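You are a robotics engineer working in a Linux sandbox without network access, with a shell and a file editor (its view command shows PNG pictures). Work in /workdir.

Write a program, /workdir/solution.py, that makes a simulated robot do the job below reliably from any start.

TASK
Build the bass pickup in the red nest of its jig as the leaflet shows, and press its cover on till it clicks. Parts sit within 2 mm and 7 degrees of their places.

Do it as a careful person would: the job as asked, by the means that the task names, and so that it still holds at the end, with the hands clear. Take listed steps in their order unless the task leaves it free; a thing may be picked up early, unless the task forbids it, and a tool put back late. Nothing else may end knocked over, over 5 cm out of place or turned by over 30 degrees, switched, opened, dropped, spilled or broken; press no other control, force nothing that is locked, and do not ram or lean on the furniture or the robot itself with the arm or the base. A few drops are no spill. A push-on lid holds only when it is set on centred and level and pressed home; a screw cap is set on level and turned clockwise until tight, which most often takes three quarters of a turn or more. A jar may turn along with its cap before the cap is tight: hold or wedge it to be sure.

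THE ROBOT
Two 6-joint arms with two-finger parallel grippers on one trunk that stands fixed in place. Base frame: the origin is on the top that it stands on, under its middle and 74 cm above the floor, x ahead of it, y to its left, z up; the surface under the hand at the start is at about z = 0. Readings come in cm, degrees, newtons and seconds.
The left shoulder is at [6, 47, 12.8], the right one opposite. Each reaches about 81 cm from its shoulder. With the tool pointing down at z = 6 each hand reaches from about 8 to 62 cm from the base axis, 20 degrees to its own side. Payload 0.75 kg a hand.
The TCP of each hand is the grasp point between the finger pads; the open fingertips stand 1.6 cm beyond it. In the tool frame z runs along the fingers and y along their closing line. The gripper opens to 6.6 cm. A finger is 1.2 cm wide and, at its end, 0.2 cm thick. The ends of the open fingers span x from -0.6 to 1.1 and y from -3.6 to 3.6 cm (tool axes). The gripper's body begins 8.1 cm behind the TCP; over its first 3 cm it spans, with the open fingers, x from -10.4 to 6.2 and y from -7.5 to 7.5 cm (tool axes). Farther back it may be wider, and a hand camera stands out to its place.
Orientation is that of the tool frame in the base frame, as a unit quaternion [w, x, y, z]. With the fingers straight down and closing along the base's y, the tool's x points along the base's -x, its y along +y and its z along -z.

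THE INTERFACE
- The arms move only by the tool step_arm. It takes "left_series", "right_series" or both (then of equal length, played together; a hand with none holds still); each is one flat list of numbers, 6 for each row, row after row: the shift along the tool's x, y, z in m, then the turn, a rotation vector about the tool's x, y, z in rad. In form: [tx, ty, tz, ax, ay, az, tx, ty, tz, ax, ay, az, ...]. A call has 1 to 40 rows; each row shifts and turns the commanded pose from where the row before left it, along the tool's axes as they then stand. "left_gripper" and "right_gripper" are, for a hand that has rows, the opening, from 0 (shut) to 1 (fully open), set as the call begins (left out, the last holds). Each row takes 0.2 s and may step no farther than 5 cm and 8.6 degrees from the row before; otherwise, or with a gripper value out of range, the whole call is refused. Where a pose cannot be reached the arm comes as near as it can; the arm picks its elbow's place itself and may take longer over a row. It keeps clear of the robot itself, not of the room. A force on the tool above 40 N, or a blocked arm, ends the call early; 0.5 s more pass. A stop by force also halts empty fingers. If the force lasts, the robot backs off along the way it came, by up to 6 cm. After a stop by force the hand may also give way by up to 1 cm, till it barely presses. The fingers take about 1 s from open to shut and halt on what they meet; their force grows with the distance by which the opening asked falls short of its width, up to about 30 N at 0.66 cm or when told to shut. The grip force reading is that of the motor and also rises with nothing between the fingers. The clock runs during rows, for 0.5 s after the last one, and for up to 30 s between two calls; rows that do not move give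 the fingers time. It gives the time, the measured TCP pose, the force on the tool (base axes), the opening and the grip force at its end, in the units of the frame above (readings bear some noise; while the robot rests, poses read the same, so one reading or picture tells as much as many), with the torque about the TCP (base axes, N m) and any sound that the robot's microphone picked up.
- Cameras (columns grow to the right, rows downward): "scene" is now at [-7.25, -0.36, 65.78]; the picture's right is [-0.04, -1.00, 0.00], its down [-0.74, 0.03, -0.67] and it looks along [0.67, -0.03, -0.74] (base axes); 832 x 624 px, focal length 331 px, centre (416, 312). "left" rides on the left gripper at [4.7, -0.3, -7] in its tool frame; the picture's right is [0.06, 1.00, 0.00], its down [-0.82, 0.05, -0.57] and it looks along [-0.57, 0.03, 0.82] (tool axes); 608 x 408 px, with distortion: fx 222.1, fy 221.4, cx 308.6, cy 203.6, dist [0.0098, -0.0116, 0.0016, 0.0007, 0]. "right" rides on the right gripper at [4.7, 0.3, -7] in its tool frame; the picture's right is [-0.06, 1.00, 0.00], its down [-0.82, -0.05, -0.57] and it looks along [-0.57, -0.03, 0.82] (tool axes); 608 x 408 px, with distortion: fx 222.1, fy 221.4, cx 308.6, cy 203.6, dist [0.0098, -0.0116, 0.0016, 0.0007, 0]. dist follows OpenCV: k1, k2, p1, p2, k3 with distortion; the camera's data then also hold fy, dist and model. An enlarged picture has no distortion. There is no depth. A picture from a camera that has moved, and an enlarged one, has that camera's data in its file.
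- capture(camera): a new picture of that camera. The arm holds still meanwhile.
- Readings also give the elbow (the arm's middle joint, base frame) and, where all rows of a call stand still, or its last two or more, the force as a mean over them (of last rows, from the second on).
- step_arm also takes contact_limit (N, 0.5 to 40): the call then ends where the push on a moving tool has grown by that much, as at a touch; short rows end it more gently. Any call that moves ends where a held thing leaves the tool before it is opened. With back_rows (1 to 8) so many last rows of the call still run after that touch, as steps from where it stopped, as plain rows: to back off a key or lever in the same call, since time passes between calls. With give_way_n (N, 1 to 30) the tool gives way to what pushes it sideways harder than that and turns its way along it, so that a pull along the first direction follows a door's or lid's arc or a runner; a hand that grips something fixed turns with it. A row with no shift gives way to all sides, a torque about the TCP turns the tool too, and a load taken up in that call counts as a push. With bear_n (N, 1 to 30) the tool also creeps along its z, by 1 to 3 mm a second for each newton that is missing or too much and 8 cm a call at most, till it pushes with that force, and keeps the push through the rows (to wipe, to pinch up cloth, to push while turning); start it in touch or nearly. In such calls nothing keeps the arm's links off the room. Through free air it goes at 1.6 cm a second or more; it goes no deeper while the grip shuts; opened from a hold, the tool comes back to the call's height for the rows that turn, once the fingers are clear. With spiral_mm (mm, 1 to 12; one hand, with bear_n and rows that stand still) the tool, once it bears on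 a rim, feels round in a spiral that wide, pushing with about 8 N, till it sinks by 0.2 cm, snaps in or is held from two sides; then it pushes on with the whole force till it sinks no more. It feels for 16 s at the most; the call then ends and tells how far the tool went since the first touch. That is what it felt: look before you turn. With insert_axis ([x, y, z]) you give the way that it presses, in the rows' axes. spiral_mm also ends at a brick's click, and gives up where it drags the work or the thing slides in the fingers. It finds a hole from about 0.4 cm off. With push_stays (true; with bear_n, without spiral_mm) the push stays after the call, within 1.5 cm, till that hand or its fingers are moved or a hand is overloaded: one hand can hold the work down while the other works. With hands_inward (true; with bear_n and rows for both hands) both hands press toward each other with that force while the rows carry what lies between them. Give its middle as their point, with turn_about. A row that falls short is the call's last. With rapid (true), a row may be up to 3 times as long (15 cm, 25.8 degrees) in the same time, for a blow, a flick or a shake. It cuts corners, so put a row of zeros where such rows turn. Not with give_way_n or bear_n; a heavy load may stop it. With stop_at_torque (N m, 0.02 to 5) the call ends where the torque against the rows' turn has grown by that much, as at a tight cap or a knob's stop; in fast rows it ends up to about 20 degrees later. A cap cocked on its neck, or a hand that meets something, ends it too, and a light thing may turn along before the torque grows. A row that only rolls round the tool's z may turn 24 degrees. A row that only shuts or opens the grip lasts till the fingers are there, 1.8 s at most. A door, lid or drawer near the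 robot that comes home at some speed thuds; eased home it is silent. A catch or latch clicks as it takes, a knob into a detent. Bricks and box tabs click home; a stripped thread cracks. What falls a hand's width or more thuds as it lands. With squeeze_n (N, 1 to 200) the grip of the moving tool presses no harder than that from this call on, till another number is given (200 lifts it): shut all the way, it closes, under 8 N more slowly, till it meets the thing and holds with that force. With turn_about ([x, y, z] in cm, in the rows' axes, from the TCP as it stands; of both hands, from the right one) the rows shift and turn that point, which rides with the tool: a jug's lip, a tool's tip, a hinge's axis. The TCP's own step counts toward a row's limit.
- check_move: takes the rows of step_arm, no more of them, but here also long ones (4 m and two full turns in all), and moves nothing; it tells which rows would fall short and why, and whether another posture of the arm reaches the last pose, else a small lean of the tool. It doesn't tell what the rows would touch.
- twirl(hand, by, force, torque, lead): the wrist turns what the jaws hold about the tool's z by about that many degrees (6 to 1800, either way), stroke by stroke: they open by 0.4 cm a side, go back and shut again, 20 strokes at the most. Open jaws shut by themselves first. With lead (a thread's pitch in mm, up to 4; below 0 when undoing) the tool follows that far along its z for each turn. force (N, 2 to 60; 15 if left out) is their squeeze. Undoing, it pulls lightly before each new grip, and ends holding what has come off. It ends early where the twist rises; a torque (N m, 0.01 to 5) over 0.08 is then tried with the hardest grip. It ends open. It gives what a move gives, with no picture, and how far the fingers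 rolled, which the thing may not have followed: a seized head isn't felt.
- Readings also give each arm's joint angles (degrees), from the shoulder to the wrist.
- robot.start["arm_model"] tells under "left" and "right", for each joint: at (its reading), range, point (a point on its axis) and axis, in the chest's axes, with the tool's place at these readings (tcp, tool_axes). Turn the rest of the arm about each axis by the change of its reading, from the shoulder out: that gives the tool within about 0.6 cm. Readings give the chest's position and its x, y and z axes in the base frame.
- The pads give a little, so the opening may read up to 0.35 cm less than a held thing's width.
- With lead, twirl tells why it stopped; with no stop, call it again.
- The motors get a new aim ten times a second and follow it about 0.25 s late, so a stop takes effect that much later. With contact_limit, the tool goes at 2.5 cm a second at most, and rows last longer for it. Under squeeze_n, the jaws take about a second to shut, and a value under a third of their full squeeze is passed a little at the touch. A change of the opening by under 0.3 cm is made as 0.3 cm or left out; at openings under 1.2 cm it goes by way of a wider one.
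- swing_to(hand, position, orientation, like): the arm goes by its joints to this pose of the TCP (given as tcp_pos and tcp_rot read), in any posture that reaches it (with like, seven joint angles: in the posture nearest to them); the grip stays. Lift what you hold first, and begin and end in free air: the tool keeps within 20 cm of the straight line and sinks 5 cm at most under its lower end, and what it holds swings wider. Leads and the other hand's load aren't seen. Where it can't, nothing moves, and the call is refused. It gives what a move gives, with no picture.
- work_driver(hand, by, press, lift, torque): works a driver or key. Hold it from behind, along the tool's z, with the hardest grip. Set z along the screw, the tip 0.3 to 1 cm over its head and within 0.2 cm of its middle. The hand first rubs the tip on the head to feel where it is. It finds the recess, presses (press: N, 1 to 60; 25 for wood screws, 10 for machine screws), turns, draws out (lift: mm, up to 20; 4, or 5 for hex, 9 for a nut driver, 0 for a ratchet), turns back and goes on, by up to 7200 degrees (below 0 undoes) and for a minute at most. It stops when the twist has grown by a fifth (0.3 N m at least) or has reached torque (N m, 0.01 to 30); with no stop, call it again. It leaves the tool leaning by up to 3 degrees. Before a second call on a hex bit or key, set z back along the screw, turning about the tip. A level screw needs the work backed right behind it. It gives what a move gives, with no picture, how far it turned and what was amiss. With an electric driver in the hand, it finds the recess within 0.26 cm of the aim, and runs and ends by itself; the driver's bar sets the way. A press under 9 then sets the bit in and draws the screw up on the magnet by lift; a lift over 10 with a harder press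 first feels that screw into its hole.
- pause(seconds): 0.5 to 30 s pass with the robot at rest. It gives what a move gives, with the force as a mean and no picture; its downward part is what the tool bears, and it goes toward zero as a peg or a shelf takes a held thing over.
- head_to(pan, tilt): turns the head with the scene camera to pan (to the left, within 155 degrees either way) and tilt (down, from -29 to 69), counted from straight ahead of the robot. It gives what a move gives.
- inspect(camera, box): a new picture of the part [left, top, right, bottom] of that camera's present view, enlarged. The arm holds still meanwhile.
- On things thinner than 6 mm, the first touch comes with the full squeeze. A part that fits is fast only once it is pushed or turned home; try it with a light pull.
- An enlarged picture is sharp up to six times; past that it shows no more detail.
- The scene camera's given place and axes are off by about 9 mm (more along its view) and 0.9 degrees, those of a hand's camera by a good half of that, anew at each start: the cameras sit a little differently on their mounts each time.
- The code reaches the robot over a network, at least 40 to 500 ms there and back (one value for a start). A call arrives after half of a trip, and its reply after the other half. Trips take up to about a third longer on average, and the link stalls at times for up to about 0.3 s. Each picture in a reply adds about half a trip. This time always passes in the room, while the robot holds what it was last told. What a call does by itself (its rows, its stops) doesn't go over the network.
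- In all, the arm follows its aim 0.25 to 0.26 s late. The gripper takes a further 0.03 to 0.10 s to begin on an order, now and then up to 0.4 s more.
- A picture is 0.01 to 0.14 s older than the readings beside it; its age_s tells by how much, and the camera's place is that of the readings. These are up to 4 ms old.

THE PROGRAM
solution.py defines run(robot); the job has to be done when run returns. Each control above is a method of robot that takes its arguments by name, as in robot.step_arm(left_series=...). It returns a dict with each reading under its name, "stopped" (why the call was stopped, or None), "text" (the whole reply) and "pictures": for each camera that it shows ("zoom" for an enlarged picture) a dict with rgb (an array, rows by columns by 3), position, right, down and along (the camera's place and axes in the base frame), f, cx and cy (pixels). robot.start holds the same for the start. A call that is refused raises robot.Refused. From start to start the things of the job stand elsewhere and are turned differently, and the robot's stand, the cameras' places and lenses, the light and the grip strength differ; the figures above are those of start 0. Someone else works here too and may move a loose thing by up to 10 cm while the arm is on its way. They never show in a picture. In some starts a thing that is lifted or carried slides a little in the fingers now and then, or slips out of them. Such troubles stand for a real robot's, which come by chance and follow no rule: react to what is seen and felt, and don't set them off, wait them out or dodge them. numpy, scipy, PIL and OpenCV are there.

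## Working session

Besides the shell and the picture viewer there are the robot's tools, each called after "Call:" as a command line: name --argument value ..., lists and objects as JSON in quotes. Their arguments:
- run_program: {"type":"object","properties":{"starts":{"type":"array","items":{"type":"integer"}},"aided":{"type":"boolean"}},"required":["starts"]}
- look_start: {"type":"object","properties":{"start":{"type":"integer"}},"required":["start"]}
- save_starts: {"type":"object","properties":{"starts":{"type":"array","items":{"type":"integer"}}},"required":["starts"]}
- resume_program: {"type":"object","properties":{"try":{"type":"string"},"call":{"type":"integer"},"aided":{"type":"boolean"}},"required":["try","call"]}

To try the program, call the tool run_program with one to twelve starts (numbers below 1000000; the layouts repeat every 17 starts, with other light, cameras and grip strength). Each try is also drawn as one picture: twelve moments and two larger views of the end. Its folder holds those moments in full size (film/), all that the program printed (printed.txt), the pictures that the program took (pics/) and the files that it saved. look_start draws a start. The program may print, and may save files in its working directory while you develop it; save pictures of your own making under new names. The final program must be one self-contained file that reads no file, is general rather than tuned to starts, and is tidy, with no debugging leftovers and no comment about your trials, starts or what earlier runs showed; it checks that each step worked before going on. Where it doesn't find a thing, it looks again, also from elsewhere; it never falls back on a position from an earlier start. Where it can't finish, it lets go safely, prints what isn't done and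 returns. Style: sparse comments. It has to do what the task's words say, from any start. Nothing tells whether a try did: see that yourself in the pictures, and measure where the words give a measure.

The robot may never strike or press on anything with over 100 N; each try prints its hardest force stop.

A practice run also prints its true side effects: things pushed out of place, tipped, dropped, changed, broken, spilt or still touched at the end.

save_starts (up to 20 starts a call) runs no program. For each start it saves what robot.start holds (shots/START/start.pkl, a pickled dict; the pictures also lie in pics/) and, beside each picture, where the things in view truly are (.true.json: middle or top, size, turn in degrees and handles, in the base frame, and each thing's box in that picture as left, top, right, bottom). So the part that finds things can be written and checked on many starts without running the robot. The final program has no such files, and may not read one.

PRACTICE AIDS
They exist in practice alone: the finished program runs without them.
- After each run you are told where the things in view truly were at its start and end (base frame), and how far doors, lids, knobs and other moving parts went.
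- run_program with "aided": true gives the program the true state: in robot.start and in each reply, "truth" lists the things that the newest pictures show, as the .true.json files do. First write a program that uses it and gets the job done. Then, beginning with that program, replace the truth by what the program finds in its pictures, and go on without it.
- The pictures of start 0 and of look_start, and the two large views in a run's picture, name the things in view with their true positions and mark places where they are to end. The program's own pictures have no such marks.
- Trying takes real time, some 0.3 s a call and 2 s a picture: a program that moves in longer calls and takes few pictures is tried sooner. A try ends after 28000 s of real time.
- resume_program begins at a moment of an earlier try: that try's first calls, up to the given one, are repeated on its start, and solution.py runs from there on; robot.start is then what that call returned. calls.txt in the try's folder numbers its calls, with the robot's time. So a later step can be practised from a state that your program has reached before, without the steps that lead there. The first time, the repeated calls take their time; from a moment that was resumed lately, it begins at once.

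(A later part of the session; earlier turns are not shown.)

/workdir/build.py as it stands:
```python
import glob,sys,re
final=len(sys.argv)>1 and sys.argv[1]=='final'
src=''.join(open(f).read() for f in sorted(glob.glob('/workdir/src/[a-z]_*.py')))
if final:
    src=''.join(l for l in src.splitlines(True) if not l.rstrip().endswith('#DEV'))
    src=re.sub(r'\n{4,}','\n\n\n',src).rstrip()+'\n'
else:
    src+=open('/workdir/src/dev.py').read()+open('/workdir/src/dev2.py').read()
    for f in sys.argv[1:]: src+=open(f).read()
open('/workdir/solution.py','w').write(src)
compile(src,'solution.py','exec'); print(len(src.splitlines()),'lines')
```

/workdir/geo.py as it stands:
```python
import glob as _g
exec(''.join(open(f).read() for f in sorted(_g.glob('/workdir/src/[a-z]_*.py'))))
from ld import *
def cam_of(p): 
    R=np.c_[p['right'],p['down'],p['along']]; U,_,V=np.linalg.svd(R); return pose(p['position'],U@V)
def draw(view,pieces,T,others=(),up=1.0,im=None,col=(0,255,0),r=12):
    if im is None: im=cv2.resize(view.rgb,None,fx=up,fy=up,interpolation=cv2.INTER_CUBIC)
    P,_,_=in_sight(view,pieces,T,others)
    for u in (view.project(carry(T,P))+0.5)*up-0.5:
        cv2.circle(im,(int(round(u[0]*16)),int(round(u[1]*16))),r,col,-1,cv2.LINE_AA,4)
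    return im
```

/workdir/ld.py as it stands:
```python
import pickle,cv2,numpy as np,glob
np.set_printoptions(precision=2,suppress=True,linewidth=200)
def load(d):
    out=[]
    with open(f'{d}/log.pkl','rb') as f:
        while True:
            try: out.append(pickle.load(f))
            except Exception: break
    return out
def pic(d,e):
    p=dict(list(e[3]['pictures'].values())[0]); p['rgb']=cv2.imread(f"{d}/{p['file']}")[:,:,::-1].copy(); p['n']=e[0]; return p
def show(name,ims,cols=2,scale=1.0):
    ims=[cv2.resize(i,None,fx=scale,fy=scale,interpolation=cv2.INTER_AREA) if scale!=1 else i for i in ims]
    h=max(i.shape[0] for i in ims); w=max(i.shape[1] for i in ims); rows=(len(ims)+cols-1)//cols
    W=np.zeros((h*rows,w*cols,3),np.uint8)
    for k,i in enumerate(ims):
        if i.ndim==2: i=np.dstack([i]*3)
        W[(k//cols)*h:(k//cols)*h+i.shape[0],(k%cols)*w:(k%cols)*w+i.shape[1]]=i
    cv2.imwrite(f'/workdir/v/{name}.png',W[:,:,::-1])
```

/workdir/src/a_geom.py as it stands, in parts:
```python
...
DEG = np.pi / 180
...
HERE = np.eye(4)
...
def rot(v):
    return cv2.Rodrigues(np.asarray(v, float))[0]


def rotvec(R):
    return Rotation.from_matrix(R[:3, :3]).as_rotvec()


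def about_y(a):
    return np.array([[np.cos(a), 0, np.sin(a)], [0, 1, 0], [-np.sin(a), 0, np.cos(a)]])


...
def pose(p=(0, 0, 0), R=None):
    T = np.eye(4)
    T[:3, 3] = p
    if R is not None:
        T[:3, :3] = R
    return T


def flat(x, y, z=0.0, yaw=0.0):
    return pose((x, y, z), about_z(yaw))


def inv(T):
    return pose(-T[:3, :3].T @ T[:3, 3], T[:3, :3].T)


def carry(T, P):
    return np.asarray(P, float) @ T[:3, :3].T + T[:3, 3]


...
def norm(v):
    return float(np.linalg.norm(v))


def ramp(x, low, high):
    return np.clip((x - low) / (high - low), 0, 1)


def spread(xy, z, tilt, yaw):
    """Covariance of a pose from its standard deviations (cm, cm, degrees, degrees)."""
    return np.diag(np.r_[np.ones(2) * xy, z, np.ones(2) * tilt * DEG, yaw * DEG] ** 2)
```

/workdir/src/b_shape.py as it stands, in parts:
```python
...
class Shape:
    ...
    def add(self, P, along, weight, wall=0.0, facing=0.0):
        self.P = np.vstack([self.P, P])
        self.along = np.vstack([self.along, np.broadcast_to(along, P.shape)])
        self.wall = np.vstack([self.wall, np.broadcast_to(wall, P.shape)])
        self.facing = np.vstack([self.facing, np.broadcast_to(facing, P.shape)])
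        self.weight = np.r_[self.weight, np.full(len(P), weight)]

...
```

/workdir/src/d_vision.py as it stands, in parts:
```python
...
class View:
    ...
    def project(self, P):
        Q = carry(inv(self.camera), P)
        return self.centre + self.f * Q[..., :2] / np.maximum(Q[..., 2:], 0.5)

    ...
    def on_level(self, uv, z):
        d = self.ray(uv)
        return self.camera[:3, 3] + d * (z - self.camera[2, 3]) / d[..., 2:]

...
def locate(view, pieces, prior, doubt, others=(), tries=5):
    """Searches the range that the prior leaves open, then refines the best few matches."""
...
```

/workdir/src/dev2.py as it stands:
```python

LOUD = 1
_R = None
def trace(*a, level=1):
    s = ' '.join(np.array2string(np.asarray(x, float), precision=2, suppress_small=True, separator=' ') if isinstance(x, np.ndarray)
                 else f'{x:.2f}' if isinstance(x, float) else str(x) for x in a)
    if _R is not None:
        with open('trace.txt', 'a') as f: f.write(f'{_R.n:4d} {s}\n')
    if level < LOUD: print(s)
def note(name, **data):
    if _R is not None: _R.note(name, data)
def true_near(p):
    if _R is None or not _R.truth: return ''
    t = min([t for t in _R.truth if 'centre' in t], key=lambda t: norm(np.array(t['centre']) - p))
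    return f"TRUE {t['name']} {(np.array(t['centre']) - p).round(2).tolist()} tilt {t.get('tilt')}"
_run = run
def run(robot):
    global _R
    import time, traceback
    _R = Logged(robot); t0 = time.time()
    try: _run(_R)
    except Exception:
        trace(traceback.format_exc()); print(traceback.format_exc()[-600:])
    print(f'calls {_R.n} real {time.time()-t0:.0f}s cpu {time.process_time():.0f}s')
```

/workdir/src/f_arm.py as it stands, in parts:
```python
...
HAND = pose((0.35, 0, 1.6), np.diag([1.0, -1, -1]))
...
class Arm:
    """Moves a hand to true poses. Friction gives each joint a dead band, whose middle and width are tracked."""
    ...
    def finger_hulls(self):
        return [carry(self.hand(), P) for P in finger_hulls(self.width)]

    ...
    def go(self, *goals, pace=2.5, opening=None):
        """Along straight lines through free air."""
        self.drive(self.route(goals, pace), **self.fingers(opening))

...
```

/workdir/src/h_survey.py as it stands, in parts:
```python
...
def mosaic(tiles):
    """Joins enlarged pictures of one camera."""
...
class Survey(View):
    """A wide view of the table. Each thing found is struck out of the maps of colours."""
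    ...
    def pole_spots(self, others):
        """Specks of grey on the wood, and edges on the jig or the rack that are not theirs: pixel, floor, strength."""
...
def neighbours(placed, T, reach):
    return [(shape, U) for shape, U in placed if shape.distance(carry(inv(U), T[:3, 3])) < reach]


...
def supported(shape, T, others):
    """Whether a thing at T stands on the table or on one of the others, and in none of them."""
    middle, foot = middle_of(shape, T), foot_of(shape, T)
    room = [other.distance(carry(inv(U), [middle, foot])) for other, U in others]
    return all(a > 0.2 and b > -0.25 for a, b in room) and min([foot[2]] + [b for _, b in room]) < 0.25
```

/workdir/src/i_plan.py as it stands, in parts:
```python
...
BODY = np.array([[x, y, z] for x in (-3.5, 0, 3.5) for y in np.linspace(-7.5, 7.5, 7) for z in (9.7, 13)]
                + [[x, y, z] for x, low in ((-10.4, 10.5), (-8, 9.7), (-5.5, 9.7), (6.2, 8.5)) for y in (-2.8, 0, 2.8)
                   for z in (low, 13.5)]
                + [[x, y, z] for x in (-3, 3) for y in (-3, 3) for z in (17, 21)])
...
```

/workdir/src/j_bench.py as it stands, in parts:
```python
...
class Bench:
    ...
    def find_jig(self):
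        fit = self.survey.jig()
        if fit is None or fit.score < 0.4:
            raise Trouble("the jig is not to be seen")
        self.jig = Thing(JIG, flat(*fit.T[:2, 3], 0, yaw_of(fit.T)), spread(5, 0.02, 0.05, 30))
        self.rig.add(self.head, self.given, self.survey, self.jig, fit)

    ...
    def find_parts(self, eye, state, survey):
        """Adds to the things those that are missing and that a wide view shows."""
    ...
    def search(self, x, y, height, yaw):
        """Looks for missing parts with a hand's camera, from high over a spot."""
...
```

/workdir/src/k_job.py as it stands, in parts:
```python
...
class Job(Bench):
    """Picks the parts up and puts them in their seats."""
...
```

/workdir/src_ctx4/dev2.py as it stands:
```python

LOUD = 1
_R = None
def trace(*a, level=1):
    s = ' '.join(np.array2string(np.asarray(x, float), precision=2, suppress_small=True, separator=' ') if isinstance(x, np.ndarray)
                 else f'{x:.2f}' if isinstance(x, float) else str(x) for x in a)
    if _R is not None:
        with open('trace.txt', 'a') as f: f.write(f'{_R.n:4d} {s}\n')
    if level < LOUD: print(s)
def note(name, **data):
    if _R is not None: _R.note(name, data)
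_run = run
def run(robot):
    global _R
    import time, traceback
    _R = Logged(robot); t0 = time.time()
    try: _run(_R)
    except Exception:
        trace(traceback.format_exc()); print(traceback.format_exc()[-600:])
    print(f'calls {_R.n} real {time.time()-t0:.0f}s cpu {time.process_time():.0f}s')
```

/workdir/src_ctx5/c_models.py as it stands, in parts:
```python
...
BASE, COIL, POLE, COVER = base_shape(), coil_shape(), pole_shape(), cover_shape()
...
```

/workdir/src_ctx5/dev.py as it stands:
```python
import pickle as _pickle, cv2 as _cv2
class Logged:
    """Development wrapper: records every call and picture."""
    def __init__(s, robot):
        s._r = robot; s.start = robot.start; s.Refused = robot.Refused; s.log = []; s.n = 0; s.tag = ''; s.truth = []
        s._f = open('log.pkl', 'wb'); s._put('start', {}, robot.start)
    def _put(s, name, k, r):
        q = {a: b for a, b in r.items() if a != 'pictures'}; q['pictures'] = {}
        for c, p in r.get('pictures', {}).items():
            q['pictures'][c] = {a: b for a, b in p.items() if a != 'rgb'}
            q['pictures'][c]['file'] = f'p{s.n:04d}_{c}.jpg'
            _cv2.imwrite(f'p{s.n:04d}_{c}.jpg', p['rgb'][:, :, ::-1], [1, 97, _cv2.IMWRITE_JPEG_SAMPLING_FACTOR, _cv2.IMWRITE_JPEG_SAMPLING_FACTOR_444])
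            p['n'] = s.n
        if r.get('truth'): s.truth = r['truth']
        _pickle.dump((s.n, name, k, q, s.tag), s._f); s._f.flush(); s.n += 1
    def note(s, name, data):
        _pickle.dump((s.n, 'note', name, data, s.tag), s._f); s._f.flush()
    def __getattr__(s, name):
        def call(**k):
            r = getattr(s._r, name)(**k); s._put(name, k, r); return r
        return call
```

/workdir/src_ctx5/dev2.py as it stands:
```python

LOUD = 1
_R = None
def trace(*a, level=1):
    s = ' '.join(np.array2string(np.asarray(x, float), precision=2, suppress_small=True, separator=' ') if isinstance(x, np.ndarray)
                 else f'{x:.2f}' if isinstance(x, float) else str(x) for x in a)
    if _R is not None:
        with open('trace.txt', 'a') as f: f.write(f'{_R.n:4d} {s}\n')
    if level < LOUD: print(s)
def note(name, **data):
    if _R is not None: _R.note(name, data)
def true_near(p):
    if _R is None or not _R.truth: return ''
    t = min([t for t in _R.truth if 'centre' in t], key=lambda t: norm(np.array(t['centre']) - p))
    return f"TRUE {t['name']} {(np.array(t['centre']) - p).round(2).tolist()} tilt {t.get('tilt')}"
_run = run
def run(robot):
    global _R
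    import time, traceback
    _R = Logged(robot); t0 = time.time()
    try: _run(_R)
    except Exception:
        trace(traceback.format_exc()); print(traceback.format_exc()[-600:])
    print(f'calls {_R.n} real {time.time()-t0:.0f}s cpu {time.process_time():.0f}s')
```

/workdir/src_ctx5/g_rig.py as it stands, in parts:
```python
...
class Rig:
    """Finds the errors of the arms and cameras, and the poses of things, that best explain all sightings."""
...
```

View /workdir/v/a.png

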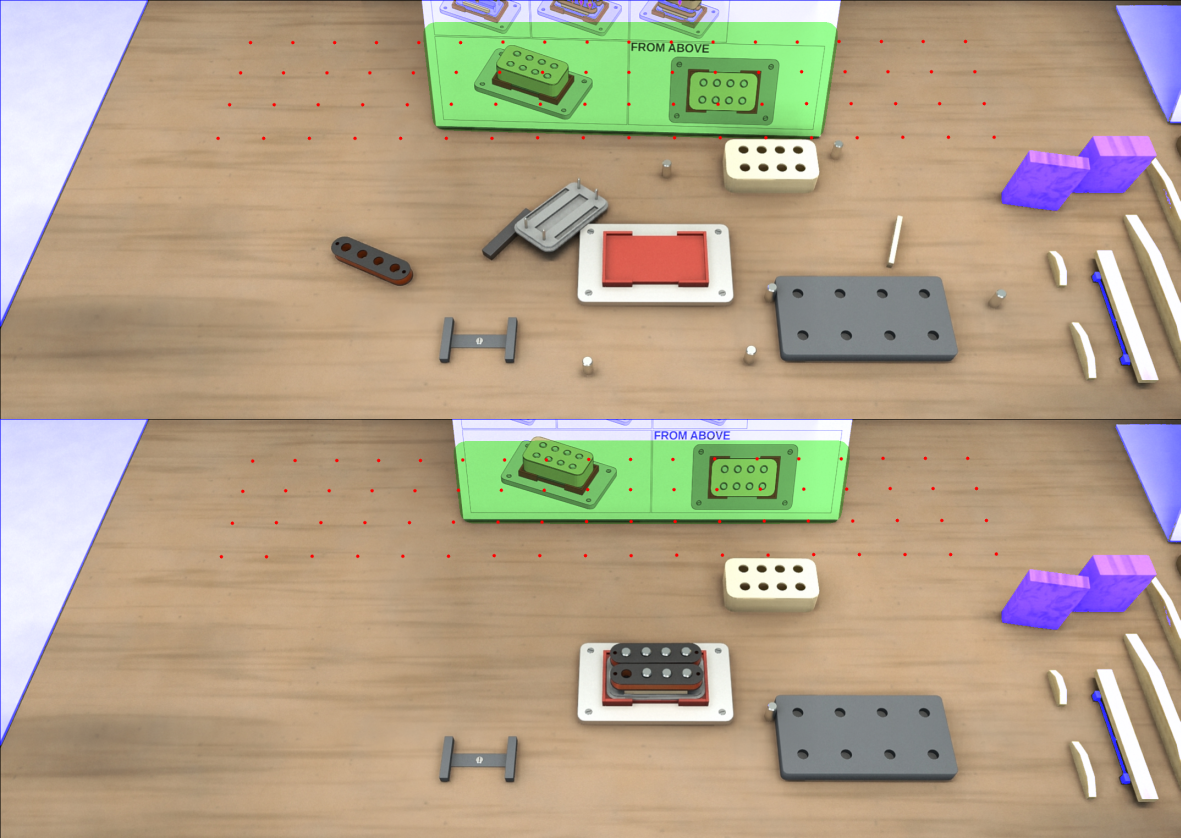

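```bash
cd /workdir && python3 - <<'E'
from ld import *
import json
L=load('runs/010_start0')
n=0
for e in L:
    if e[1]=='check_move':
        n+=1
        if n in(1,3,9): print({k:v for k,v in e[3].items() if k!='text' and k!='truth'}.keys(), e[3]['text'][:330])
for s in (1,9,8,0):
    t=json.load(open(sorted(glob.glob(f'shots/{s}/pics/*scene*.true.json'))[0]))['things']
    print(s,[x for x in t if 'leaf' in x['name']])
for r in ('018_start1','018_start9'):
  seen=set()
  for e in load('runs/'+r):
    if e[1]!='note':
        for t in e[3].get('truth') or []:
            if 'leaf' in t['name'] and str(t['centre']) not in seen: seen.add(str(t['centre'])); print(r,e[0],t)
E
```

```text
dict_keys(['stopped', 'left hand would fall short', 'pictures']) left hand would fall short: row 2 (row 2: the arm is stretched; short by 28.6 cm and 0.0 degrees; no clear posture reaches the last pose from here)
1 []
9 [{'name': 'leaflet', 'centre': [61.9, 7.0, 13.3], 'size': [42.0, 19.3, 26.5], 'yaw': -92.0, 'tilt': 0, 'foot_top_z': [0.0, 26.5], 'box': [249, 113, 455, 265]}]
8 []
0 [{'name': 'leaflet', 'centre': [61.7, 21.7, 13.3], 'size': [42.0, 19.3, 26.5], 'yaw': -92.0, 'tilt': 0, 'foot_top_z': [0.0, 26.5], 'box': [237, 193, 399, 314]}]
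018_start1 33 {'name': 'leaflet', 'centre': [60.8, 0.4, 13.3], 'size': [42.0, 19.3, 26.5], 'yaw': -92.0, 'tilt': 0, 'foot_top_z': [0.0, 26.5]}
018_start1 464 {'name': 'leaflet', 'centre': [64.1, -1.2, 13.3], 'size': [42.0, 19.3, 26.5], 'yaw': -94.0, 'tilt': 0, 'foot_top_z': [0.0, 26.5]}
018_start1 475 {'name': 'leaflet', 'centre': [65.2, -1.9, 13.3], 'size': [42.0, 19.3, 26.5], 'yaw': -91.0, 'tilt': 0, 'foot_top_z': [0.0, 26.5]}
018_start1 491 {'name': 'leaflet', 'centre': [65.4, -1.8, 13.3], 'size': [42.0, 19.3, 26.5], 'yaw': -90.0, 'tilt': 0, 'foot_top_z': [0.0, 26.5]}
018_start9 0 {'name': 'leaflet', 'centre': [61.9, 7.0, 13.3], 'size': [42.0, 19.3, 26.5], 'yaw': -92.0, 'tilt': 0, 'foot_top_z': [0.0, 26.5]}
```

```bash
cd /workdir && cp -r src src_ctx6 && cat > src/e7.py <<'E'

def _run(robot):
    import re, pickle
    out = []
    arm = Arm(robot, "left")
    arm.go(flat(30, 30, 15, np.pi))
    def probe(centre, az, yaw, lean, roll, z, r0=28, r1=2):
        R = flat(0, 0, 0, (az + yaw) * DEG) @ pose(R=about_y(lean * DEG) @ rot([roll * DEG, 0, 0]))
        Hs = [pose((centre[0] + r * np.cos(az * DEG), centre[1] + r * np.sin(az * DEG), z), R[:3, :3]) for r in (r0, r1)]
        rows, A = [], arm.command
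        for H in Hs:
            B = H @ inv(HAND); D = inv(A) @ B; rows += list(np.r_[D[:3, 3] / 100, rotvec(D)]); A = B
        try: text = robot.check_move(left_series=[float(x) for x in rows])["text"]
        except robot.Refused as e: text = "REFUSED " + str(e)
        out.append((centre, az, yaw, lean, roll, z, r0, r1, text))
    for yaw in (180, 135, 90, 45, 20):
        for lean, roll in ((0, 0), (-20, 0), (20, 0), (-35, 0), (35, 0), (0, 15), (0, -15)):
            probe((6, 47), -20, yaw, lean, roll, 0.5)
    for z in (3, 6, 10, 14):
        for yaw in (180, 90):
            probe((6, 47), -20, yaw, 0, 0, z)
    for az in (-60, -90):
        for yaw in (180, 90):
            probe((6, 47), az, yaw, 0, 0, 0.5)
    for az in (0, 45, 80):
        for yaw in (180, 135, 90, 225, 270):
            for z in (0.5, 8):
                probe((0, 0), az, yaw - 60 - az if az else yaw - 60, 0, 0, z, 24, 0)
    pickle.dump(out, open("probe.pkl", "wb"))
    print(len(out), out[0][-1], out[16][-1])
E
python3 build.py src/e7.py
```

```text
2112 lines
```

Call:
run_program --starts '[8]' --aided true

```text
start 8: the program ran to its end; ended at 29 s after 79 calls; force stops 0; side effects: none; picture: runs/019_start8/film.png
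truly, at the start (base frame, cm): pickup base plate middle [18.1, 19.8, 1.0], turned 172.0 degrees; bar magnet middle [19.1, 42.2, 0.5], turned 69.0 degrees; maple spacer middle [43.5, 30.0, 0.5], turned -73.0 degrees; wound coil middle [15.8, 2.8, 0.6], turned 75.0 degrees; maple spacer middle [39.4, 20.3, 0.5], turned -18.0 degrees; wound coil middle [33.7, 41.4, 0.6], turned -147.0 degrees; pole piece middle [34.0, 23.2, 1.1], turned -59.0 degrees; pole piece middle [37.5, -15.4, 1.1], turned 22.0 degrees; pole piece middle [33.0, -3.4, 1.1], turned -153.0 degrees; pole piece middle [56.5, -14.1, 1.1], turned -8.0 degrees; pole piece middle [19.1, 10.8, 1.1], turned 135.0 degrees; pole piece middle [44.5, -4.7, 1.1], turned 20.0 degrees; pole piece middle [26.2, 10.2, 1.1], turned -113.0 degrees; pole piece middle [40.4, 4.0, 1.1], turned -112.0 degrees; pickup cover middle [13.6, -10.0, 1.2], turned 135.0 degrees; long finger brace middle [24.4, -26.5, 0.6], turned 0.0 degrees
truly, at the end (base frame, cm): pickup base plate middle [18.1, 19.8, 1.0], turned 172.0 degrees; bar magnet middle [19.1, 42.2, 0.5], turned 69.0 degrees; maple spacer middle [43.5, 30.0, 0.5], turned -73.0 degrees; wound coil middle [15.8, 2.8, 0.6], turned 75.0 degrees; maple spacer middle [39.4, 20.3, 0.5], turned -18.0 degrees; wound coil middle [33.7, 41.4, 0.6], turned -147.0 degrees; pole piece middle [34.0, 23.2, 1.1], turned -59.0 degrees; pole piece middle [37.5, -15.4, 1.1], turned 22.0 degrees; pole piece middle [33.0, -3.4, 1.1], turned -153.0 degrees; pole piece middle [56.5, -14.1, 1.1], turned -8.0 degrees; pole piece middle [19.1, 10.8, 1.1], turned 135.0 degrees; pole piece middle [44.5, -4.7, 1.1], turned 20.0 degrees; pole piece middle [26.2, 10.2, 1.1], turned -113.0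 degrees; pole piece middle [40.4, 4.0, 1.1], turned -112.0 degrees; pickup cover middle [13.6, -10.0, 1.2], turned 135.0 degrees; leaflet middle [59.3, 18.9, 13.3], turned -94.0 degrees
77 left hand would fall short: row 2 (row 2: the arm would meet the robot's body; short by 11.5 cm and 0.0 degrees; no clear posture reaches the last pose from here) left hand would fall short: row 2 (row 2: the arm would meet the robot's body; short by 15.8 cm and 0.0 degrees; no clear posture reaches the last pose from here)
calls 80 real 24s cpu 1s
```

```bash
cd /workdir && cat > q4.py <<'E'
from geo import *
import re
out=pickle.load(open('runs/019_start8/probe.pkl','rb'))
line=''
for c,az,yaw,lean,roll,z,r0,r1,t in out:
    m=re.search(r'row 2: ([^;]*); short by ([\d.]+)',t)
    if not m: line+=f'[{c[0]} az{az} y{yaw} z{z}: {t[:60]}] '; continue
    r=r1+float(m.group(2))
    R=flat(0,0,0,(az+yaw)*DEG)@pose(R=about_y(lean*DEG)@rot([roll*DEG,0,0]))
    H=pose((c[0]+r*np.cos(az*DEG),c[1]+r*np.sin(az*DEG),z),R[:3,:3])
    P=carry(H,BODY); d=np.linalg.norm(P[:,:2]-c,axis=1); k=d.argmin()
    F=carry(H,np.vstack(finger_hulls(6.6))); df=np.linalg.norm(F[:,:2]-c,axis=1)
    line+=f"[{c[0]} az{az} y{yaw} L{lean} R{roll} z{z}: r{r:.1f} {m.group(1)[-4:]} d{d[k]:.1f}@{P[k,2]:.0f} f{df.min():.1f}{' ROW1' if 'row 1' in t else ''}] "
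print(line)
E
python3 q4.py
```

```text
[6 az-20 y180 L0 R0 z0.5: r13.5 body d7.3@9 f12.3] [6 az-20 y180 L-20 R0 z0.5: r11.3 body d8.4@11 f11.3] [6 az-20 y180 L20 R0 z0.5: r20.4 body d10.0@11 f17.3] [6 az-20 y180 L-35 R0 z0.5: r10.5 body d10.3@11 f10.6] [6 az-20 y180 L35 R0 z0.5: r22.3 body d8.4@16 f18.1] [6 az-20 y180 L0 R15 z0.5: r14.0 body d7.8@9 f12.5] [6 az-20 y180 L0 R-15 z0.5: r13.4 body d7.2@9 f11.9] [6 az-20 y135 L0 R0 z0.5: r17.4 body d10.0@10 f12.5] [6 az-20 y135 L-20 R0 z0.5: r15.2 body d11.2@11 f12.1] [6 az-20 y135 L20 R0 z0.5: r19.6 body d8.8@12 f13.2] [6 az-20 y135 L-35 R0 z0.5: r13.9 body d11.9@11 f11.4] [6 az-20 y135 L35 R0 z0.5: r21.8 body d9.4@9 f14.5] [6 az-20 y135 L0 R15 z0.5: r16.2 body d10.4@12 f12.2] [6 az-20 y135 L0 R-15 z0.5: r18.1 body d9.3@13 f12.6] [6 az-20 y90 L0 R0 z0.5: r17.8 body d10.3@10 f12.0] [6 az-20 y90 L-20 R0 z0.5: r18.3 body d10.8@11 f12.4] [6 az-20 y90 L20 R0 z0.5: r17.8 body d10.3@11 f12.4] [6 az-20 y90 L-35 R0 z0.5: r18.3 body d11.1@10 f12.5] [6 az-20 y90 L35 R0 z0.5: r17.6 body d10.5@10 f12.5] [6 az-20 y90 L0 R15 z0.5: r16.0 body d11.3@12 f11.8] [6 az-20 y90 L0 R-15 z0.5: r21.6 body d11.0@11 f14.6] [6 az-20 y45 L0 R0 z0.5: r17.2 body d9.5@11 f12.1] [6 az-20 y45 L-20 R0 z0.5: r19.7 body d8.9@12 f13.2] [6 az-20 y45 L20 R0 z0.5: r14.8 body d8.8@14 f11.5] [6 az-20 y45 L-35 R0 z0.5: r22.8 body d10.4@9 f15.6] [6 az-20 y45 L35 R0 z0.5: r13.5 body d9.8@15 f11.0] [6 az-20 y45 L0 R15 z0.5: r16.2 body d10.4@12 f12.1] [6 az-20 y45 L0 R-15 z0.5: r18.2 body d7.1@13 f12.4] [6 az-20 y20 L0 R0 z0.5: r16.1 body d5.4@11 f12.8] [6 az-20 y20 z0.5: left hand would fall short: row 1, 2 (row 1: joint 6 at its ] [6 az-20 y20 L20 R0 z0.5: r12.5 body d5.8@14 f11.3] [6 az-20 y20 z0.5: left hand would fall short: row 1, 2 (row 1: joint 6 at its ] [6 az-20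 y20 L35 R0 z0.5: r11.5 body d8.4@15 f10.4] [6 az-20 y20 z0.5: left hand would fall short: row 1, 2 (row 1: joint 6 at its ] [6 az-20 y20 z0.5: left hand would fall short: row 1, 2 (row 1: joint 6 at its ] [6 az-20 y180 L0 R0 z3: r12.8 body d6.6@12 f11.7] [6 az-20 y90 L0 R0 z3: r17.5 body d10.0@13 f11.7] [6 az-20 y180 L0 R0 z6: r12.2 body d6.0@14 f11.1] [6 az-20 y90 L0 R0 z6: r16.2 body d8.7@16 f10.4] [6 az-20 y180 L0 R0 z10: r6.9 body d0.7@18 f6.2] [6 az-20 y90 L0 R0 z10: r10.2 body d2.7@20 f4.6] [6 az-20 y180 L0 R0 z14: r4.0 body d0.5@24 f4.1] [6 az-20 y90 L0 R0 z14: r6.3 body d1.2@24 f1.7] [6 az-60 y180 L0 R0 z0.5: r13.5 body d7.3@9 f12.3] [6 az-60 y90 L0 R0 z0.5: r17.3 body d9.8@10 f11.5] [6 az-90 y180 L0 R0 z0.5: r13.4 body d7.2@9 f12.3] [6 az-90 y90 L0 R0 z0.5: r17.1 body d9.6@10 f11.3] [0 az0 y120 L0 R0 z0.5: r10.5 body d2.4@10 f4.9] [0 az0 y120 z8: left hand would fall short: row 1, 2 (row 1: the arm would m] [0 az0 y75 L0 R0 z0.5: r11.1 body d3.3@10 f5.6] [0 az0 y75 z8: left hand would fall short: row 1, 2 (row 1: the arm would m] [0 az0 y30 L0 R0 z0.5: r8.6 body d1.6@10 f5.1] [0 az0 y30 z8: left hand would fall short: row 1, 2 (row 1: the arm would m] [0 az0 y165 L0 R0 z0.5: r8.2 body d1.8@9 f6.4] [0 az0 y165 z8: left hand would fall short: row 1, 2 (row 1: the arm would m] [0 az0 y210 L0 R0 z0.5: r7.8 body d1.2@9 f5.2] [0 az0 y210 z8: left hand would fall short: row 1, 2 (row 1: the arm would m] [0 az45 y75 L0 R0 z0.5: r11.1 body d3.3@10 f5.6] [0 az45 y75 L0 R0 z8: r7.7 body d1.5@18 f2.4] [0 az45 y30 L0 R0 z0.5: r8.4 body d1.6@10 f4.9] [0 az45 y30 L0 R0 z8: r5.0 body d0.8@18 f2.3] [0 az45 y-15 L0 R0 z0.5: r12.7 body d1.9@11 f9.9] [0 az45 y-15 L0 R0 z8: r10.6 body d0.2@18 f7.9] [0 az45 y120 L0 R0 z0.5: r10.5 body d2.4@10 f4.9] [0 az45 y120 L0 R0 z8: r6.8 body d0.9@18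 f1.8] [0 az45 y165 L0 R0 z0.5: r8.4 body d2.0@9 f6.6] [0 az45 y165 L0 R0 z8: r5.7 body d1.5@16 f4.3] [0 az80 y40 L0 R0 z0.5: r9.9 body d3.6@10 f5.4] [0 az80 y40 L0 R0 z8: r8.2 body d2.6@18 f3.9] [0 az80 y-5 L0 R0 z0.5: r13.4 body d3.2@11 f11.3] [0 az80 y-5 L0 R0 z8: r12.4 body d2.2@18 f10.3] [0 az80 y-50 L0 R0 z0.5: r10.5 body d3.3@10 f5.3] [0 az80 y-50 L0 R0 z8: r8.7 body d2.3@18 f3.6] [0 az80 y85 L0 R0 z0.5: r10.8 body d3.4@10 f5.5] [0 az80 y85 L0 R0 z8: r8.8 body d1.5@18 f3.7] [0 az80 y130 L0 R0 z0.5: r9.9 body d2.9@10 f5.1] [0 az80 y130 L0 R0 z8: r6.2 body d0.5@18 f2.6] 
```

```bash
cd /workdir && sed -n 20,109p src/a_geom.py | grep -A3 "^def lifted\|^def spread\|^def lean_of\|^def ramp" ; cat > q5.py <<'E'
from sv import *
geo.trace=lambda *a,**k:None
geo.note=lambda *a,**k:None
from pl import R
d='runs/018_start1'; L=load(d)
sc=[e for e in L if e[1]=='inspect' and e[2]['camera']=='scene']
T=[pic(d,e) for e in sc[:6]]
rb=R(); rb.start=pickle.load(open(f'shots/1/start.pkl','rb')); job=Job(rb); job.rig=Rig([job.head,*job.arms])
job.given=cam_of(T[0]); job.survey=S=Survey(mosaic(T),job.given); job.find_jig()
def poles(count,others,least):
    for uv,floor,st in S.pole_spots(others): print(S.on_level(uv,1.5)[:2],floor,round(st,2),end=' | ')
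    f=locate(S,[(POLE,HERE)],flat(30.2,-13,0),spread(.4,.06,1,1),neighbours(others,flat(30.2,-13),3),2); print('\n',f.score,f.count,f.merit,f.T[:3,3],supported(POLE,f.T,others))
    u=S.project(np.array([30.2,-13,1.0])).astype(int); w=np.s_[u[1]-40:u[1]+40,u[0]-50:u[0]+50]
    show('a',[cv2.resize(x,None,fx=4,fy=4) for x in (S.rgb[w],(S.grey*255).astype(np.uint8)[w],(S.grey*S.open*ramp(S.level,-.7,-.4)*255).astype(np.uint8)[w])],3)
    return []
S.poles=poles
job.find_parts(job.head,job.given,job.survey)
E
python3 q5.py
```

```text
def lifted(T, dz, way=UP):
    return pose(T[:3, 3] + way * dz / way[2], T[:3, :3])


--
def lean_of(T):
    return np.arccos(np.clip(T[2, 2], -1, 1))


--
def ramp(x, low, high):
    return np.clip((x - low) / (high - low), 0, 1)


def spread(xy, z, tilt, yaw):
    """Covariance of a pose from its standard deviations (cm, cm, degrees, degrees)."""
    return np.diag(np.r_[np.ones(2) * xy, z, np.ones(2) * tilt * DEG, yaw * DEG] ** 2)

[ 29.13 -35.25] 0.0 0.59 | [ 47.63 -22.25] 0.0 0.59 | [ 15.75 -16.25] 0.0 0.58 | [14.63 -0.88] 0.0 0.58 | [ 23.13 -11.13] 0.0 0.58 | [22.    3.75] 0.0 0.57 | [45.   -3.88] 0.0 0.57 | [ 33.   -41.88] 0.0 0.41 | [ 21.25 -41.63] 0.0 0.41 | [ 30.75 -41.63] 0.0 0.4 | [ 25.   -41.75] 0.0 0.4 | [ 22.38 -41.88] 0.0 0.36 | [ 29.75 -13.38] 0.0 0.36 | [ 23.88 -41.88] 0.0 0.35 | [ 31.88 -41.75] 0.0 0.35 | [ 22.25 -45.13] 0.0 0.33 | [ 22.16 -16.84] 1.4 0.4 | [ 22.1  -18.23] 1.4 0.39 | [ 22.15 -22.17] 1.4 0.39 | [ 22.15 -24.21] 1.4 0.38 | 
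 0.5820849740683406 194 0.5627352877334924 [ 29.5  -13.5   -0.01] True
```

View /workdir/v/a.png

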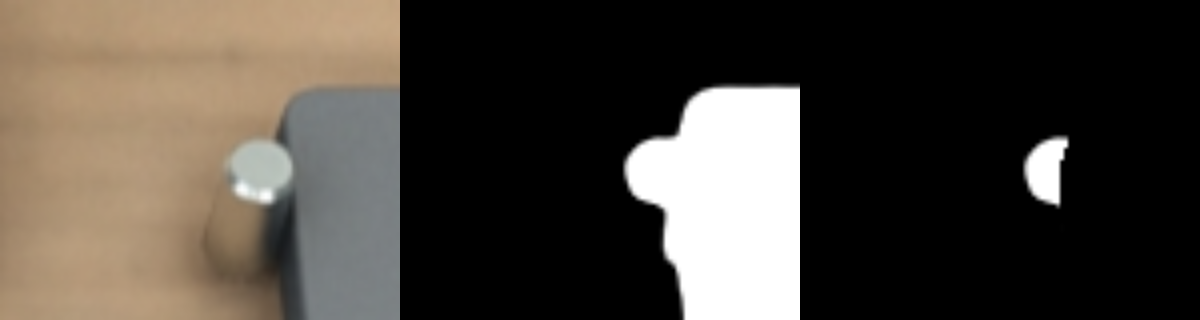

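```bash
cd /workdir && awk '($1>=267 && $1<=272)||($1>=409&&$1<=413)||($1>=507&&$1<=508)||($1>=492&&$1<=493)' runs/018_start1/trace.txt | grep "sight" | cut -c1-100; cat vf.py | head -30; cat rp.py | head -40
```

```text
 268  sight pole piece 0.16 192 8.10 [ 0.85 -2.93 -0.44 -0.05  0.35  0.02]
 268  sight pole piece 0.61 108 4.36 [-0.75 -4.74 -8.52  0.07 -0.53  0.  ]
 268  sight pole piece 0.26 189 3.22 [-2.38 -5.85 -0.97  0.32  0.08  7.34]
 268  sight pole piece 0.41 147 13.82 [-8.88 -1.62 -0.16 -0.06 -2.4  28.32]
 268  sight pole piece 0.40 148 10.52 [-10.18  -6.75  -0.26  -0.02  -2.32  -1.49]
 268  sight pole piece 0.38 147 22.95 [ -8.7  -15.04  -0.09   0.03  -2.33 -30.76]
 268  sight pole piece 0.18 173 0.90 [ 3.23  3.3  -0.09 -0.09  0.05  3.08]
 268  sight pole piece 0.15 164 0.42 [-0.68  2.58  0.04 -0.27 -0.02  3.32]
 268  sight pole piece 0.16 147 0.37 [-2.66  1.14 -0.02  0.18  0.12  0.85]
 270  sight pole piece 0.80 194 1.18 [ 0.71 -0.24 -0.65 -0.17 -0.24  0.01]
 270  sight pole piece 0.81 193 0.07 [ 0.7  -0.3  -0.86 -0.15 -0.27  0.28]
 272  sight pole piece 0.81 193 0.95 [-0.18  0.1  -0.59  0.04 -0.07 -0.03]
 410  sight pole piece 0.57 136 23.08 [-1.24  2.32 -1.55  0.45 -0.28 -8.02]
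 410  sight pole piece 0.57 136 0.48 [-1.39  2.2  -1.53 -0.21  0.04  9.97]
 410  sight pole piece 0.56 138 1.47 [-1.73  2.16 -0.92 -0.06  0.06  2.5 ]
 410  sight pole piece 0.30 28 6.27 [  0.34 -12.5   -0.04   0.12   0.02  -5.53]
 410  sight pole piece 0.57 21 8.04 [  7.93 -11.22   0.09   0.09   0.06 -10.03]
 410  sight pole piece 0.45 32 10.19 [ 13.78  -6.76  -0.2    0.16   0.31 -11.35]
 410  sight pole piece 0.49 32 11.49 [15.31  7.46 -0.01 -0.16  0.51  3.03]
 410  sight pole piece 0.57 22 11.67 [11.49 12.92  0.16 -0.26  0.25  1.62]
 410  sight pole piece 0.35 29 8.20 [-0.12 13.17 -0.51  0.11  0.01 12.76]
 412  sight pole piece 0.55 132 15.94 [-1.28  1.41 -1.85 -0.27  0.81 -0.88]
 493  sight pole piece 0.26 108 15.98 [ 6.49  3.17 -4.05  1.39 -1.81  2.35]
 493  sight pole piece 0.25 119 1.60 [ 6.27  0.09  0.35  2.26 -1.05  2.49]
 493  sight pole piece 0.20 184 1.05 [ 2.89  1.82  0.47 -0.04 -0.47 -4.45]
 493  sight pole piece 0.43 120 4.88 [  8.95  -3.07  -0.05   0.01  -0.49 -13.3 ]
 493  sight pole piece 0.39 146 23.52 [ 11.46  11.58   0.3   -0.04  -0.36 -43.23]
 493  sight pole piece 0.32 96 2.46 [ 3.77 -0.41  0.02  0.13 -0.02 16.42]
 493  sight pole piece 0.22 145 2.45 [ -4.17   3.66   0.04  -0.11  -0.07 -13.37]
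 493  sight pole piece 0.41 123 26.85 [-15.59  -7.39  -0.25  -0.02  -0.52  46.32]
 493  sight pole piece 0.36 147 8.73 [-12.82   3.16   0.08  -0.    -0.39  16.43]
 508  sight pole piece 0.02 108 1.79 [-17.3   -3.67  -1.42  -0.02  -0.01  -0.04]
 508  sight pole piece 0.00 2 0.00 [ 27.01 -14.35   1.03   0.06  -0.24  -2.95]
 508  sight pole piece 0.02 117 0.19 [ 2.03 -0.81 -0.    0.02 -0.04 -0.  ]
 508  sight pole piece 0.10 93 9.75 [  9.52 -11.68   0.05  -0.01   0.08  11.59]
 508  sight pole piece 0.12 93 9.24 [  8.67 -12.26   0.06  -0.19   0.72  -1.89]
 508  sight pole piece 0.02 122 0.72 [-2.75 -2.92  0.03  0.   -0.    3.79]
 508  sight pole piece 0.02 113 1.34 [-4.16 -3.76 -0.01  0.04 -0.01 -4.11]
 508  sight pole piece 0.08 85 6.94 [11.86  3.53  0.07 -0.2  -0.11 11.79]
 508  sight pole piece 0.04 130 1.30 [-5.55 -1.67 -0.01 -0.03 -0.03  0.64]
import sys
from geo import *
SH={x.name:x for x in list(globals().values()) if isinstance(x,Shape)}
d=sys.argv[1]; want=[int(a) for a in sys.argv[2:] if a.isdigit()]; L=load(d); ims=[]; im=None
for e in L:
    if e[1]=='inspect': last=e
    if e[1]=='note' and e[0] in want:
        if e[2]=='look':
            v=View(pic(d,last),e[3]['camera']); v.free=~v.blot([carry(e[3]['hand'],P) for P in finger_hulls(e[3]['width'])],4); im=cv2.resize(v.rgb,None,fx=1.3,fy=1.3,interpolation=cv2.INTER_CUBIC); ims.append(im); cv2.putText(im,str(e[0]),(5,20),0,.7,(255,255,0),2)
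        if e[2]=='fit' and 'raw' not in sys.argv:
            v.camera=e[3]['camera']; draw(v,[(SH[e[3]['shape']],HERE)],e[3]['T'],[(SH[n],U) for n,U in e[3]['others']],1.3,im,(0,255,0) if e[3]['shape']!='jig' else (0,0,255))
show('a',ims,2)
# replay helpers
from geo import *
import geo
geo.trace=lambda *a,**k:None; geo.note=lambda *a,**k:None
SH={x.name:x for x in list(vars(geo).values()) if isinstance(x,Shape)}
def views(d,want=None):
    for e in load(d):
        if e[1]=='inspect': last=e
        if e[1]=='note' and e[2]=='look':
            if want is not None and e[0] not in want: cur=None; continue
            v=View(pic(d,last),e[3]['camera']); v.free=~v.blot([carry(e[3]['hand'],P) for P in finger_hulls(e[3]['width'])],4)
            v.n,v.hand,v.truth,v.fits,v.notes=e[0],e[3]['hand'],last[3].get('truth',[]),[],{}
            cur=v; yield v
        elif e[1]=='note' and e[2] in('fit','review') and cur is not None:
            if e[2]=='fit': cur.fits.append(e[3])
            else: cur.notes=e[3]
def all_views(d,want=None): return list(views(d,want))
```

```bash
cd /workdir && cat > q6.py <<'E'
import re,glob,collections,numpy as np
D=collections.defaultdict(list)
for f in sorted(glob.glob('runs/01[5-9]*/trace.txt')+glob.glob('runs/02*/trace.txt')):
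    cur=None
    for l in open(f):
        m=re.match(r' *(\d+) (MOVE|RELAY) (\w+).*G \[ *\S+ +\S+ +(\S+)',l)
        if m: cur=(m.group(3)+('L' if m.group(3)=='pole' and abs(float(m.group(4)))>45 else ''),[]); continue
        m=re.match(r' *(\d+)  sight (\w+)\D*([\d.]+) (\d+)',l)
        if m and cur and m.group(2)!='jig': cur[1].append((int(m.group(1)),float(m.group(3))))
        if 'gripped' in l and cur:
            if float(l.split()[2])>0.2: D[cur[0]].append((cur[1][0][1],cur[1][-1][1]))
            cur=None
for k,v in D.items(): v=np.array(v); print(k,len(v),'first',np.sort(v[:,0])[:6],np.median(v[:,0]),'second',np.sort(v[:,1])[:5])
E
python3 q6.py; sed -n 95,125p src/b_shape.py
```

```text
base 16 first [0.82 0.83 0.83 0.86 0.86 0.87] 0.87 second [0.82 0.83 0.83 0.84 0.86]
magnet 16 first [0.75 0.8  0.81 0.83 0.84 0.85] 0.86 second [0.62 0.76 0.77 0.77 0.78]
spacer 29 first [0.72 0.78 0.9  0.9  0.91 0.92] 0.95 second [0.5  0.83 0.84 0.84 0.84]
coil 20 first [0.77 0.78 0.83 0.84 0.84 0.84] 0.855 second [0.77 0.85 0.85 0.87 0.87]
pole 79 first [0.61 0.64 0.66 0.67 0.68 0.7 ] 0.8 second [0.68 0.68 0.69 0.7  0.7 ]
poleL 2 first [0.57 0.64] 0.605 second [0.63 0.64]
cover 8 first [0.73 0.73 0.75 0.76 0.79 0.92] 0.775 second [0.68 0.68 0.69 0.7  0.72]
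    def distance(self, P):
        """How far points (in this thing's frame) are from its bulk; below zero inside it."""
        return np.min([np.maximum(outline.distance(P[..., :2]), np.abs(P[..., 2] - top / 2) - top / 2)
                       for outline, top in self.solids], 0)

    def hull(self, step=1.0):
        """Points round the foot and the top of each of its solids."""
        rings = [np.vstack([outline.samples(step)[0], outline.corners(1)[0]]) for outline, _ in self.solids]
        return [np.vstack([np.c_[ring, np.full(len(ring), z)] for z in (0, top)])
                for ring, (_, top) in zip(rings, self.solids)]

    def height_at(self, P):
        cell = np.clip(((P[..., :2] - self.corner) / self.CELL).astype(int), 0, np.array(self.top.shape) - 1)
        return self.top[cell[..., 0], cell[..., 1]]

    def hides(self, P, eye):
        """Which points (in this thing's frame) it hides from the eye."""
        ray = eye - P
        ray[np.abs(ray) < 1e-9] = 1e-9
        low = (np.r_[self.corner, 0] - P) / ray
        high = (np.r_[-self.corner, self.size[2]] - P) / ray
        enter = np.maximum(np.minimum(low, high).max(1), 0)
        leave = np.minimum(np.maximum(low, high).min(1), 1)
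        hidden = np.zeros(len(P), bool)
        i = np.flatnonzero(leave > enter)
        t = enter[i, None] + (leave - enter)[i, None] * np.linspace(0.015, 1, 28) ** 1.4
        Q = P[i, None] + ray[i, None] * t[..., None]
        hidden[i] = (self.height_at(Q) > Q[..., 2] + 0.01).any(1)
        return hidden
```

```bash
cd /workdir && cat src/g_rig.py; cat ed.py
```

```text
# ---------------------------------------------------------------- calibration from what the cameras see

class Head:
    """The scene camera, whose given pose has six errors."""

    def __init__(self):
        self.errors, self.doubt = np.zeros(6), spread(1.0, 1.0, 1.0, 1.0)

    def camera(self, given):
        return nudge(given, self.errors)

    def sensitivity(self, given, point):
        return lever(point - given[:3, 3])


class Thing:
    """Something that stands still: its pose, and what was believed of it before the cameras measured it."""

    def __init__(self, shape, T, doubt, relayed=False):
        self.shape, self.T, self.prior, self.doubt, self.relayed = shape, T, T, doubt, relayed


class Rig:
    """Finds the errors of the arms and cameras, and the poses of things, that best explain all sightings."""
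    FLOOR = spread(0.025, 0.03, 0.2, 0.08)

    def __init__(self, eyes):
        self.eyes, self.things, self.sightings = eyes, [], []
        self.slots, self.size = {}, 0
        for eye in eyes:
            self.enter(eye, len(eye.errors))
        self.solve()

    def enter(self, item, count):
        self.slots[item] = np.arange(self.size, self.size + count)
        self.size += count

    def doubt(self, eye, state, thing):
        """Covariance of the thing's pose as this eye will see it."""
        J, slots = eye.sensitivity(state, thing.T[:3, 3]), self.slots[eye]
        if thing in self.slots:
            J, slots = np.c_[J, -np.eye(6)], np.r_[slots, self.slots[thing]]
        own = 0 if thing in self.slots else thing.doubt
        return J @ self.covariance[np.ix_(slots, slots)] @ J.T + own + 4 * self.FLOOR

    def add(self, eye, state, view, thing, fit):
        """Takes in a sighting, and gives the thing's pose with the errors that are peculiar to this sighting."""
        if thing not in self.slots:
            self.enter(thing, 6)
            self.things.append(thing)
        (info, pull), local = fit.softened(self.FLOOR), both(view.camera).T
        self.sightings.append((eye, state, thing, inv(view.camera) @ fit.T, local @ info @ local.T, local @ pull))
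        for robust in (False, True, True):
            self.solve(robust)
        camera = eye.camera(state)
        force = fit.info @ gap(camera @ inv(view.camera) @ fit.T, thing.T) + fit.pull
        return nudge(thing.T, np.linalg.solve(fit.info + np.linalg.inv(2 * self.FLOOR), force))

    def solve(self, robust=False):
        A, b = np.zeros((self.size, self.size)), np.zeros(self.size)
        for item, slots in self.slots.items():
            hold = np.linalg.inv(item.doubt)
            A[np.ix_(slots, slots)] += hold
            b[slots] += hold @ (-item.errors if item in self.eyes else gap(item.prior, item.T))
        for eye, state, thing, seen, info, pull in self.sightings:
            camera = eye.camera(state)
            T, R = camera @ seen, both(camera)
            info = R @ info @ R.T
            force = info @ gap(T, thing.T) + R @ pull
            misfit = force @ np.linalg.solve(info + np.eye(6), force)
            weight = 1 / (1 + misfit / 15) if robust else 1.0
            J = np.c_[-eye.sensitivity(state, T[:3, 3]), np.eye(6)]
            slots = np.r_[self.slots[eye], self.slots[thing]]
            A[np.ix_(slots, slots)] += weight * J.T @ info @ J
            b[slots] += weight * J.T @ force
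        self.covariance = np.linalg.inv(A)
        step = self.covariance @ b
        for eye in self.eyes:
            eye.errors = eye.errors + step[self.slots[eye]]
        for thing in self.things:
            thing.T = nudge(thing.T, step[self.slots[thing]])

def edit(p, *pairs):
    s=open(p).read()
    for a,b in pairs:
        if isinstance(a,tuple):
            i=s.index(a[0]); j=s.index(a[1],i) if a[1] else len(s); s=s[:i]+b+s[j:]
        else:
            assert s.count(a)==1,(p,a,s.count(a))
            s=s.replace(a,b)
    open(p,'w').write(s)
```

```bash
cd /workdir && python3 vf.py runs/018_start5 101 113 115 raw && python3 - <<'E'
from ld import *
L=load('runs/018_start5')
for e in L:
    if e[1]!='note' and (50<e[0]<62 or 99<e[0]<122):
        t=[(x['centre'],x['yaw'],x['tilt']) for x in e[3].get('truth') or [] if ('magnet' if e[0]>90 else 'base') in x['name']]
        if t or e[3].get('heard') or e[3].get('stopped'): print(e[0],e[1],e[3].get('time'),t,e[3].get('heard'),(e[3].get('stopped') or '')[:20],e[3].get('left_tcp_pos'))
E
python3 -c "
import cv2; a=cv2.imread('/workdir/v/a.png'); cv2.imwrite('/workdir/v/a.png',cv2.resize(a,None,fx=.6,fy=.6,interpolation=cv2.INTER_AREA))"
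```

```text
51 step_arm 103.4 [([19.0, 29.8, 1.0], -34.0, 0)] None  [19.6, 29.96, 2.45]
52 step_arm 105.0 [([19.0, 29.8, 1.0], -34.0, 0)] None  [19.58, 29.93, 1.71]
53 step_arm 107.3 [([19.1, 29.9, 1.0], -34.0, 1)] None  [19.68, 29.91, 1.79]
54 step_arm 108.9 [([19.2, 29.9, 1.9], -34.0, 1)] None  [19.76, 29.97, 2.71]
55 step_arm 114.2 [([33.9, 3.1, 2.5], -90.0, 2)] None stopped in row 25 (l [34.32, 2.97, 4.33]
56 swing_to 115.1 [([33.9, 3.1, 2.5], -90.0, 2)] None  [34.33, 2.93, 4.31]
57 step_arm 116.7 [([33.9, 3.1, 2.5], -90.0, 2)] None  [34.44, 2.83, 5.38]
58 step_arm 123.6 [([33.9, 3.1, 2.5], -90.0, 2)] None  [28.13, 50.18, 23.43]
59 step_arm 128.9 [([33.9, 3.1, 2.5], -90.0, 2)] None  [28.47, 3.28, 10.45]
60 inspect None [([33.9, 3.1, 2.5], -90.0, 2)] None  None
61 step_arm 134.4 [([33.9, 3.1, 2.5], -90.0, 2)] None  [28.18, 50.02, 23.34]
100 inspect None [([19.5, 13.7, 0.5], -146.0, 0)] None  None
101 step_arm 208.7 [([21.9, 4.8, 0.5], -148.0, 0)] None  [19.45, 13.86, 2.93]
102 inspect None [([21.9, 4.8, 0.5], -148.0, 0)] None  None
103 step_arm 217.2 [([21.9, 4.8, 0.5], -148.0, 0)] None  [28.3, 50.03, 23.41]
104 head_to 218.3 [([21.9, 4.8, 0.5], -148.0, 0)] None  [28.32, 50.02, 23.42]
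105 inspect None [([21.9, 4.8, 0.5], -148.0, 0)] None  None
106 inspect None [([21.9, 4.8, 0.5], -148.0, 0)] None  None
107 inspect None [([21.9, 4.8, 0.5], -148.0, 0)] None  None
108 inspect None [([21.9, 4.8, 0.5], -148.0, 0)] None  None
109 inspect None [([21.9, 4.8, 0.5], -148.0, 0)] None  None
110 inspect None [([21.9, 4.8, 0.5], -148.0, 0)] None  None
111 step_arm 232.6 [([21.9, 4.8, 0.5], -148.0, 0)] None  [22.43, 5.3, 6.86]
112 inspect None [([21.9, 4.8, 0.5], -148.0, 0)] None  None
113 step_arm 235.0 [([21.9, 4.8, 0.5], -148.0, 0)] None  [22.48, 5.32, 2.73]
114 inspect None [([21.9, 4.8, 0.5], -148.0, 0)] None  None
115 step_arm 236.9 [([21.9, 4.8, 0.5], -148.0, 0)] None  [22.5, 5.31, 1.94]
116 step_arm 238.6 [([21.9, 4.8, 0.5], -148.0, 0)] None  [22.52, 5.37, 1.67]
117 step_arm 240.3 [([21.9, 4.8, 0.5], -148.0, 0)] None  [22.56, 5.21, 1.72]
118 step_arm 242.9 [([22.0, 4.8, 0.5], -148.0, 0)] None  [22.57, 5.21, 1.73]
119 step_arm 244.6 [([22.0, 4.7, 1.3], -148.0, 0)] None  [22.61, 5.11, 2.58]
120 step_arm 247.0 [([21.8, 5.9, 0.6], -101.0, 90)] None stopped in row 7 (le [23.51, 5.1, 7.62]
121 swing_to 247.9 [([21.8, 5.9, 0.6], -101.0, 90)] None  [23.5, 5.12, 7.63]
```

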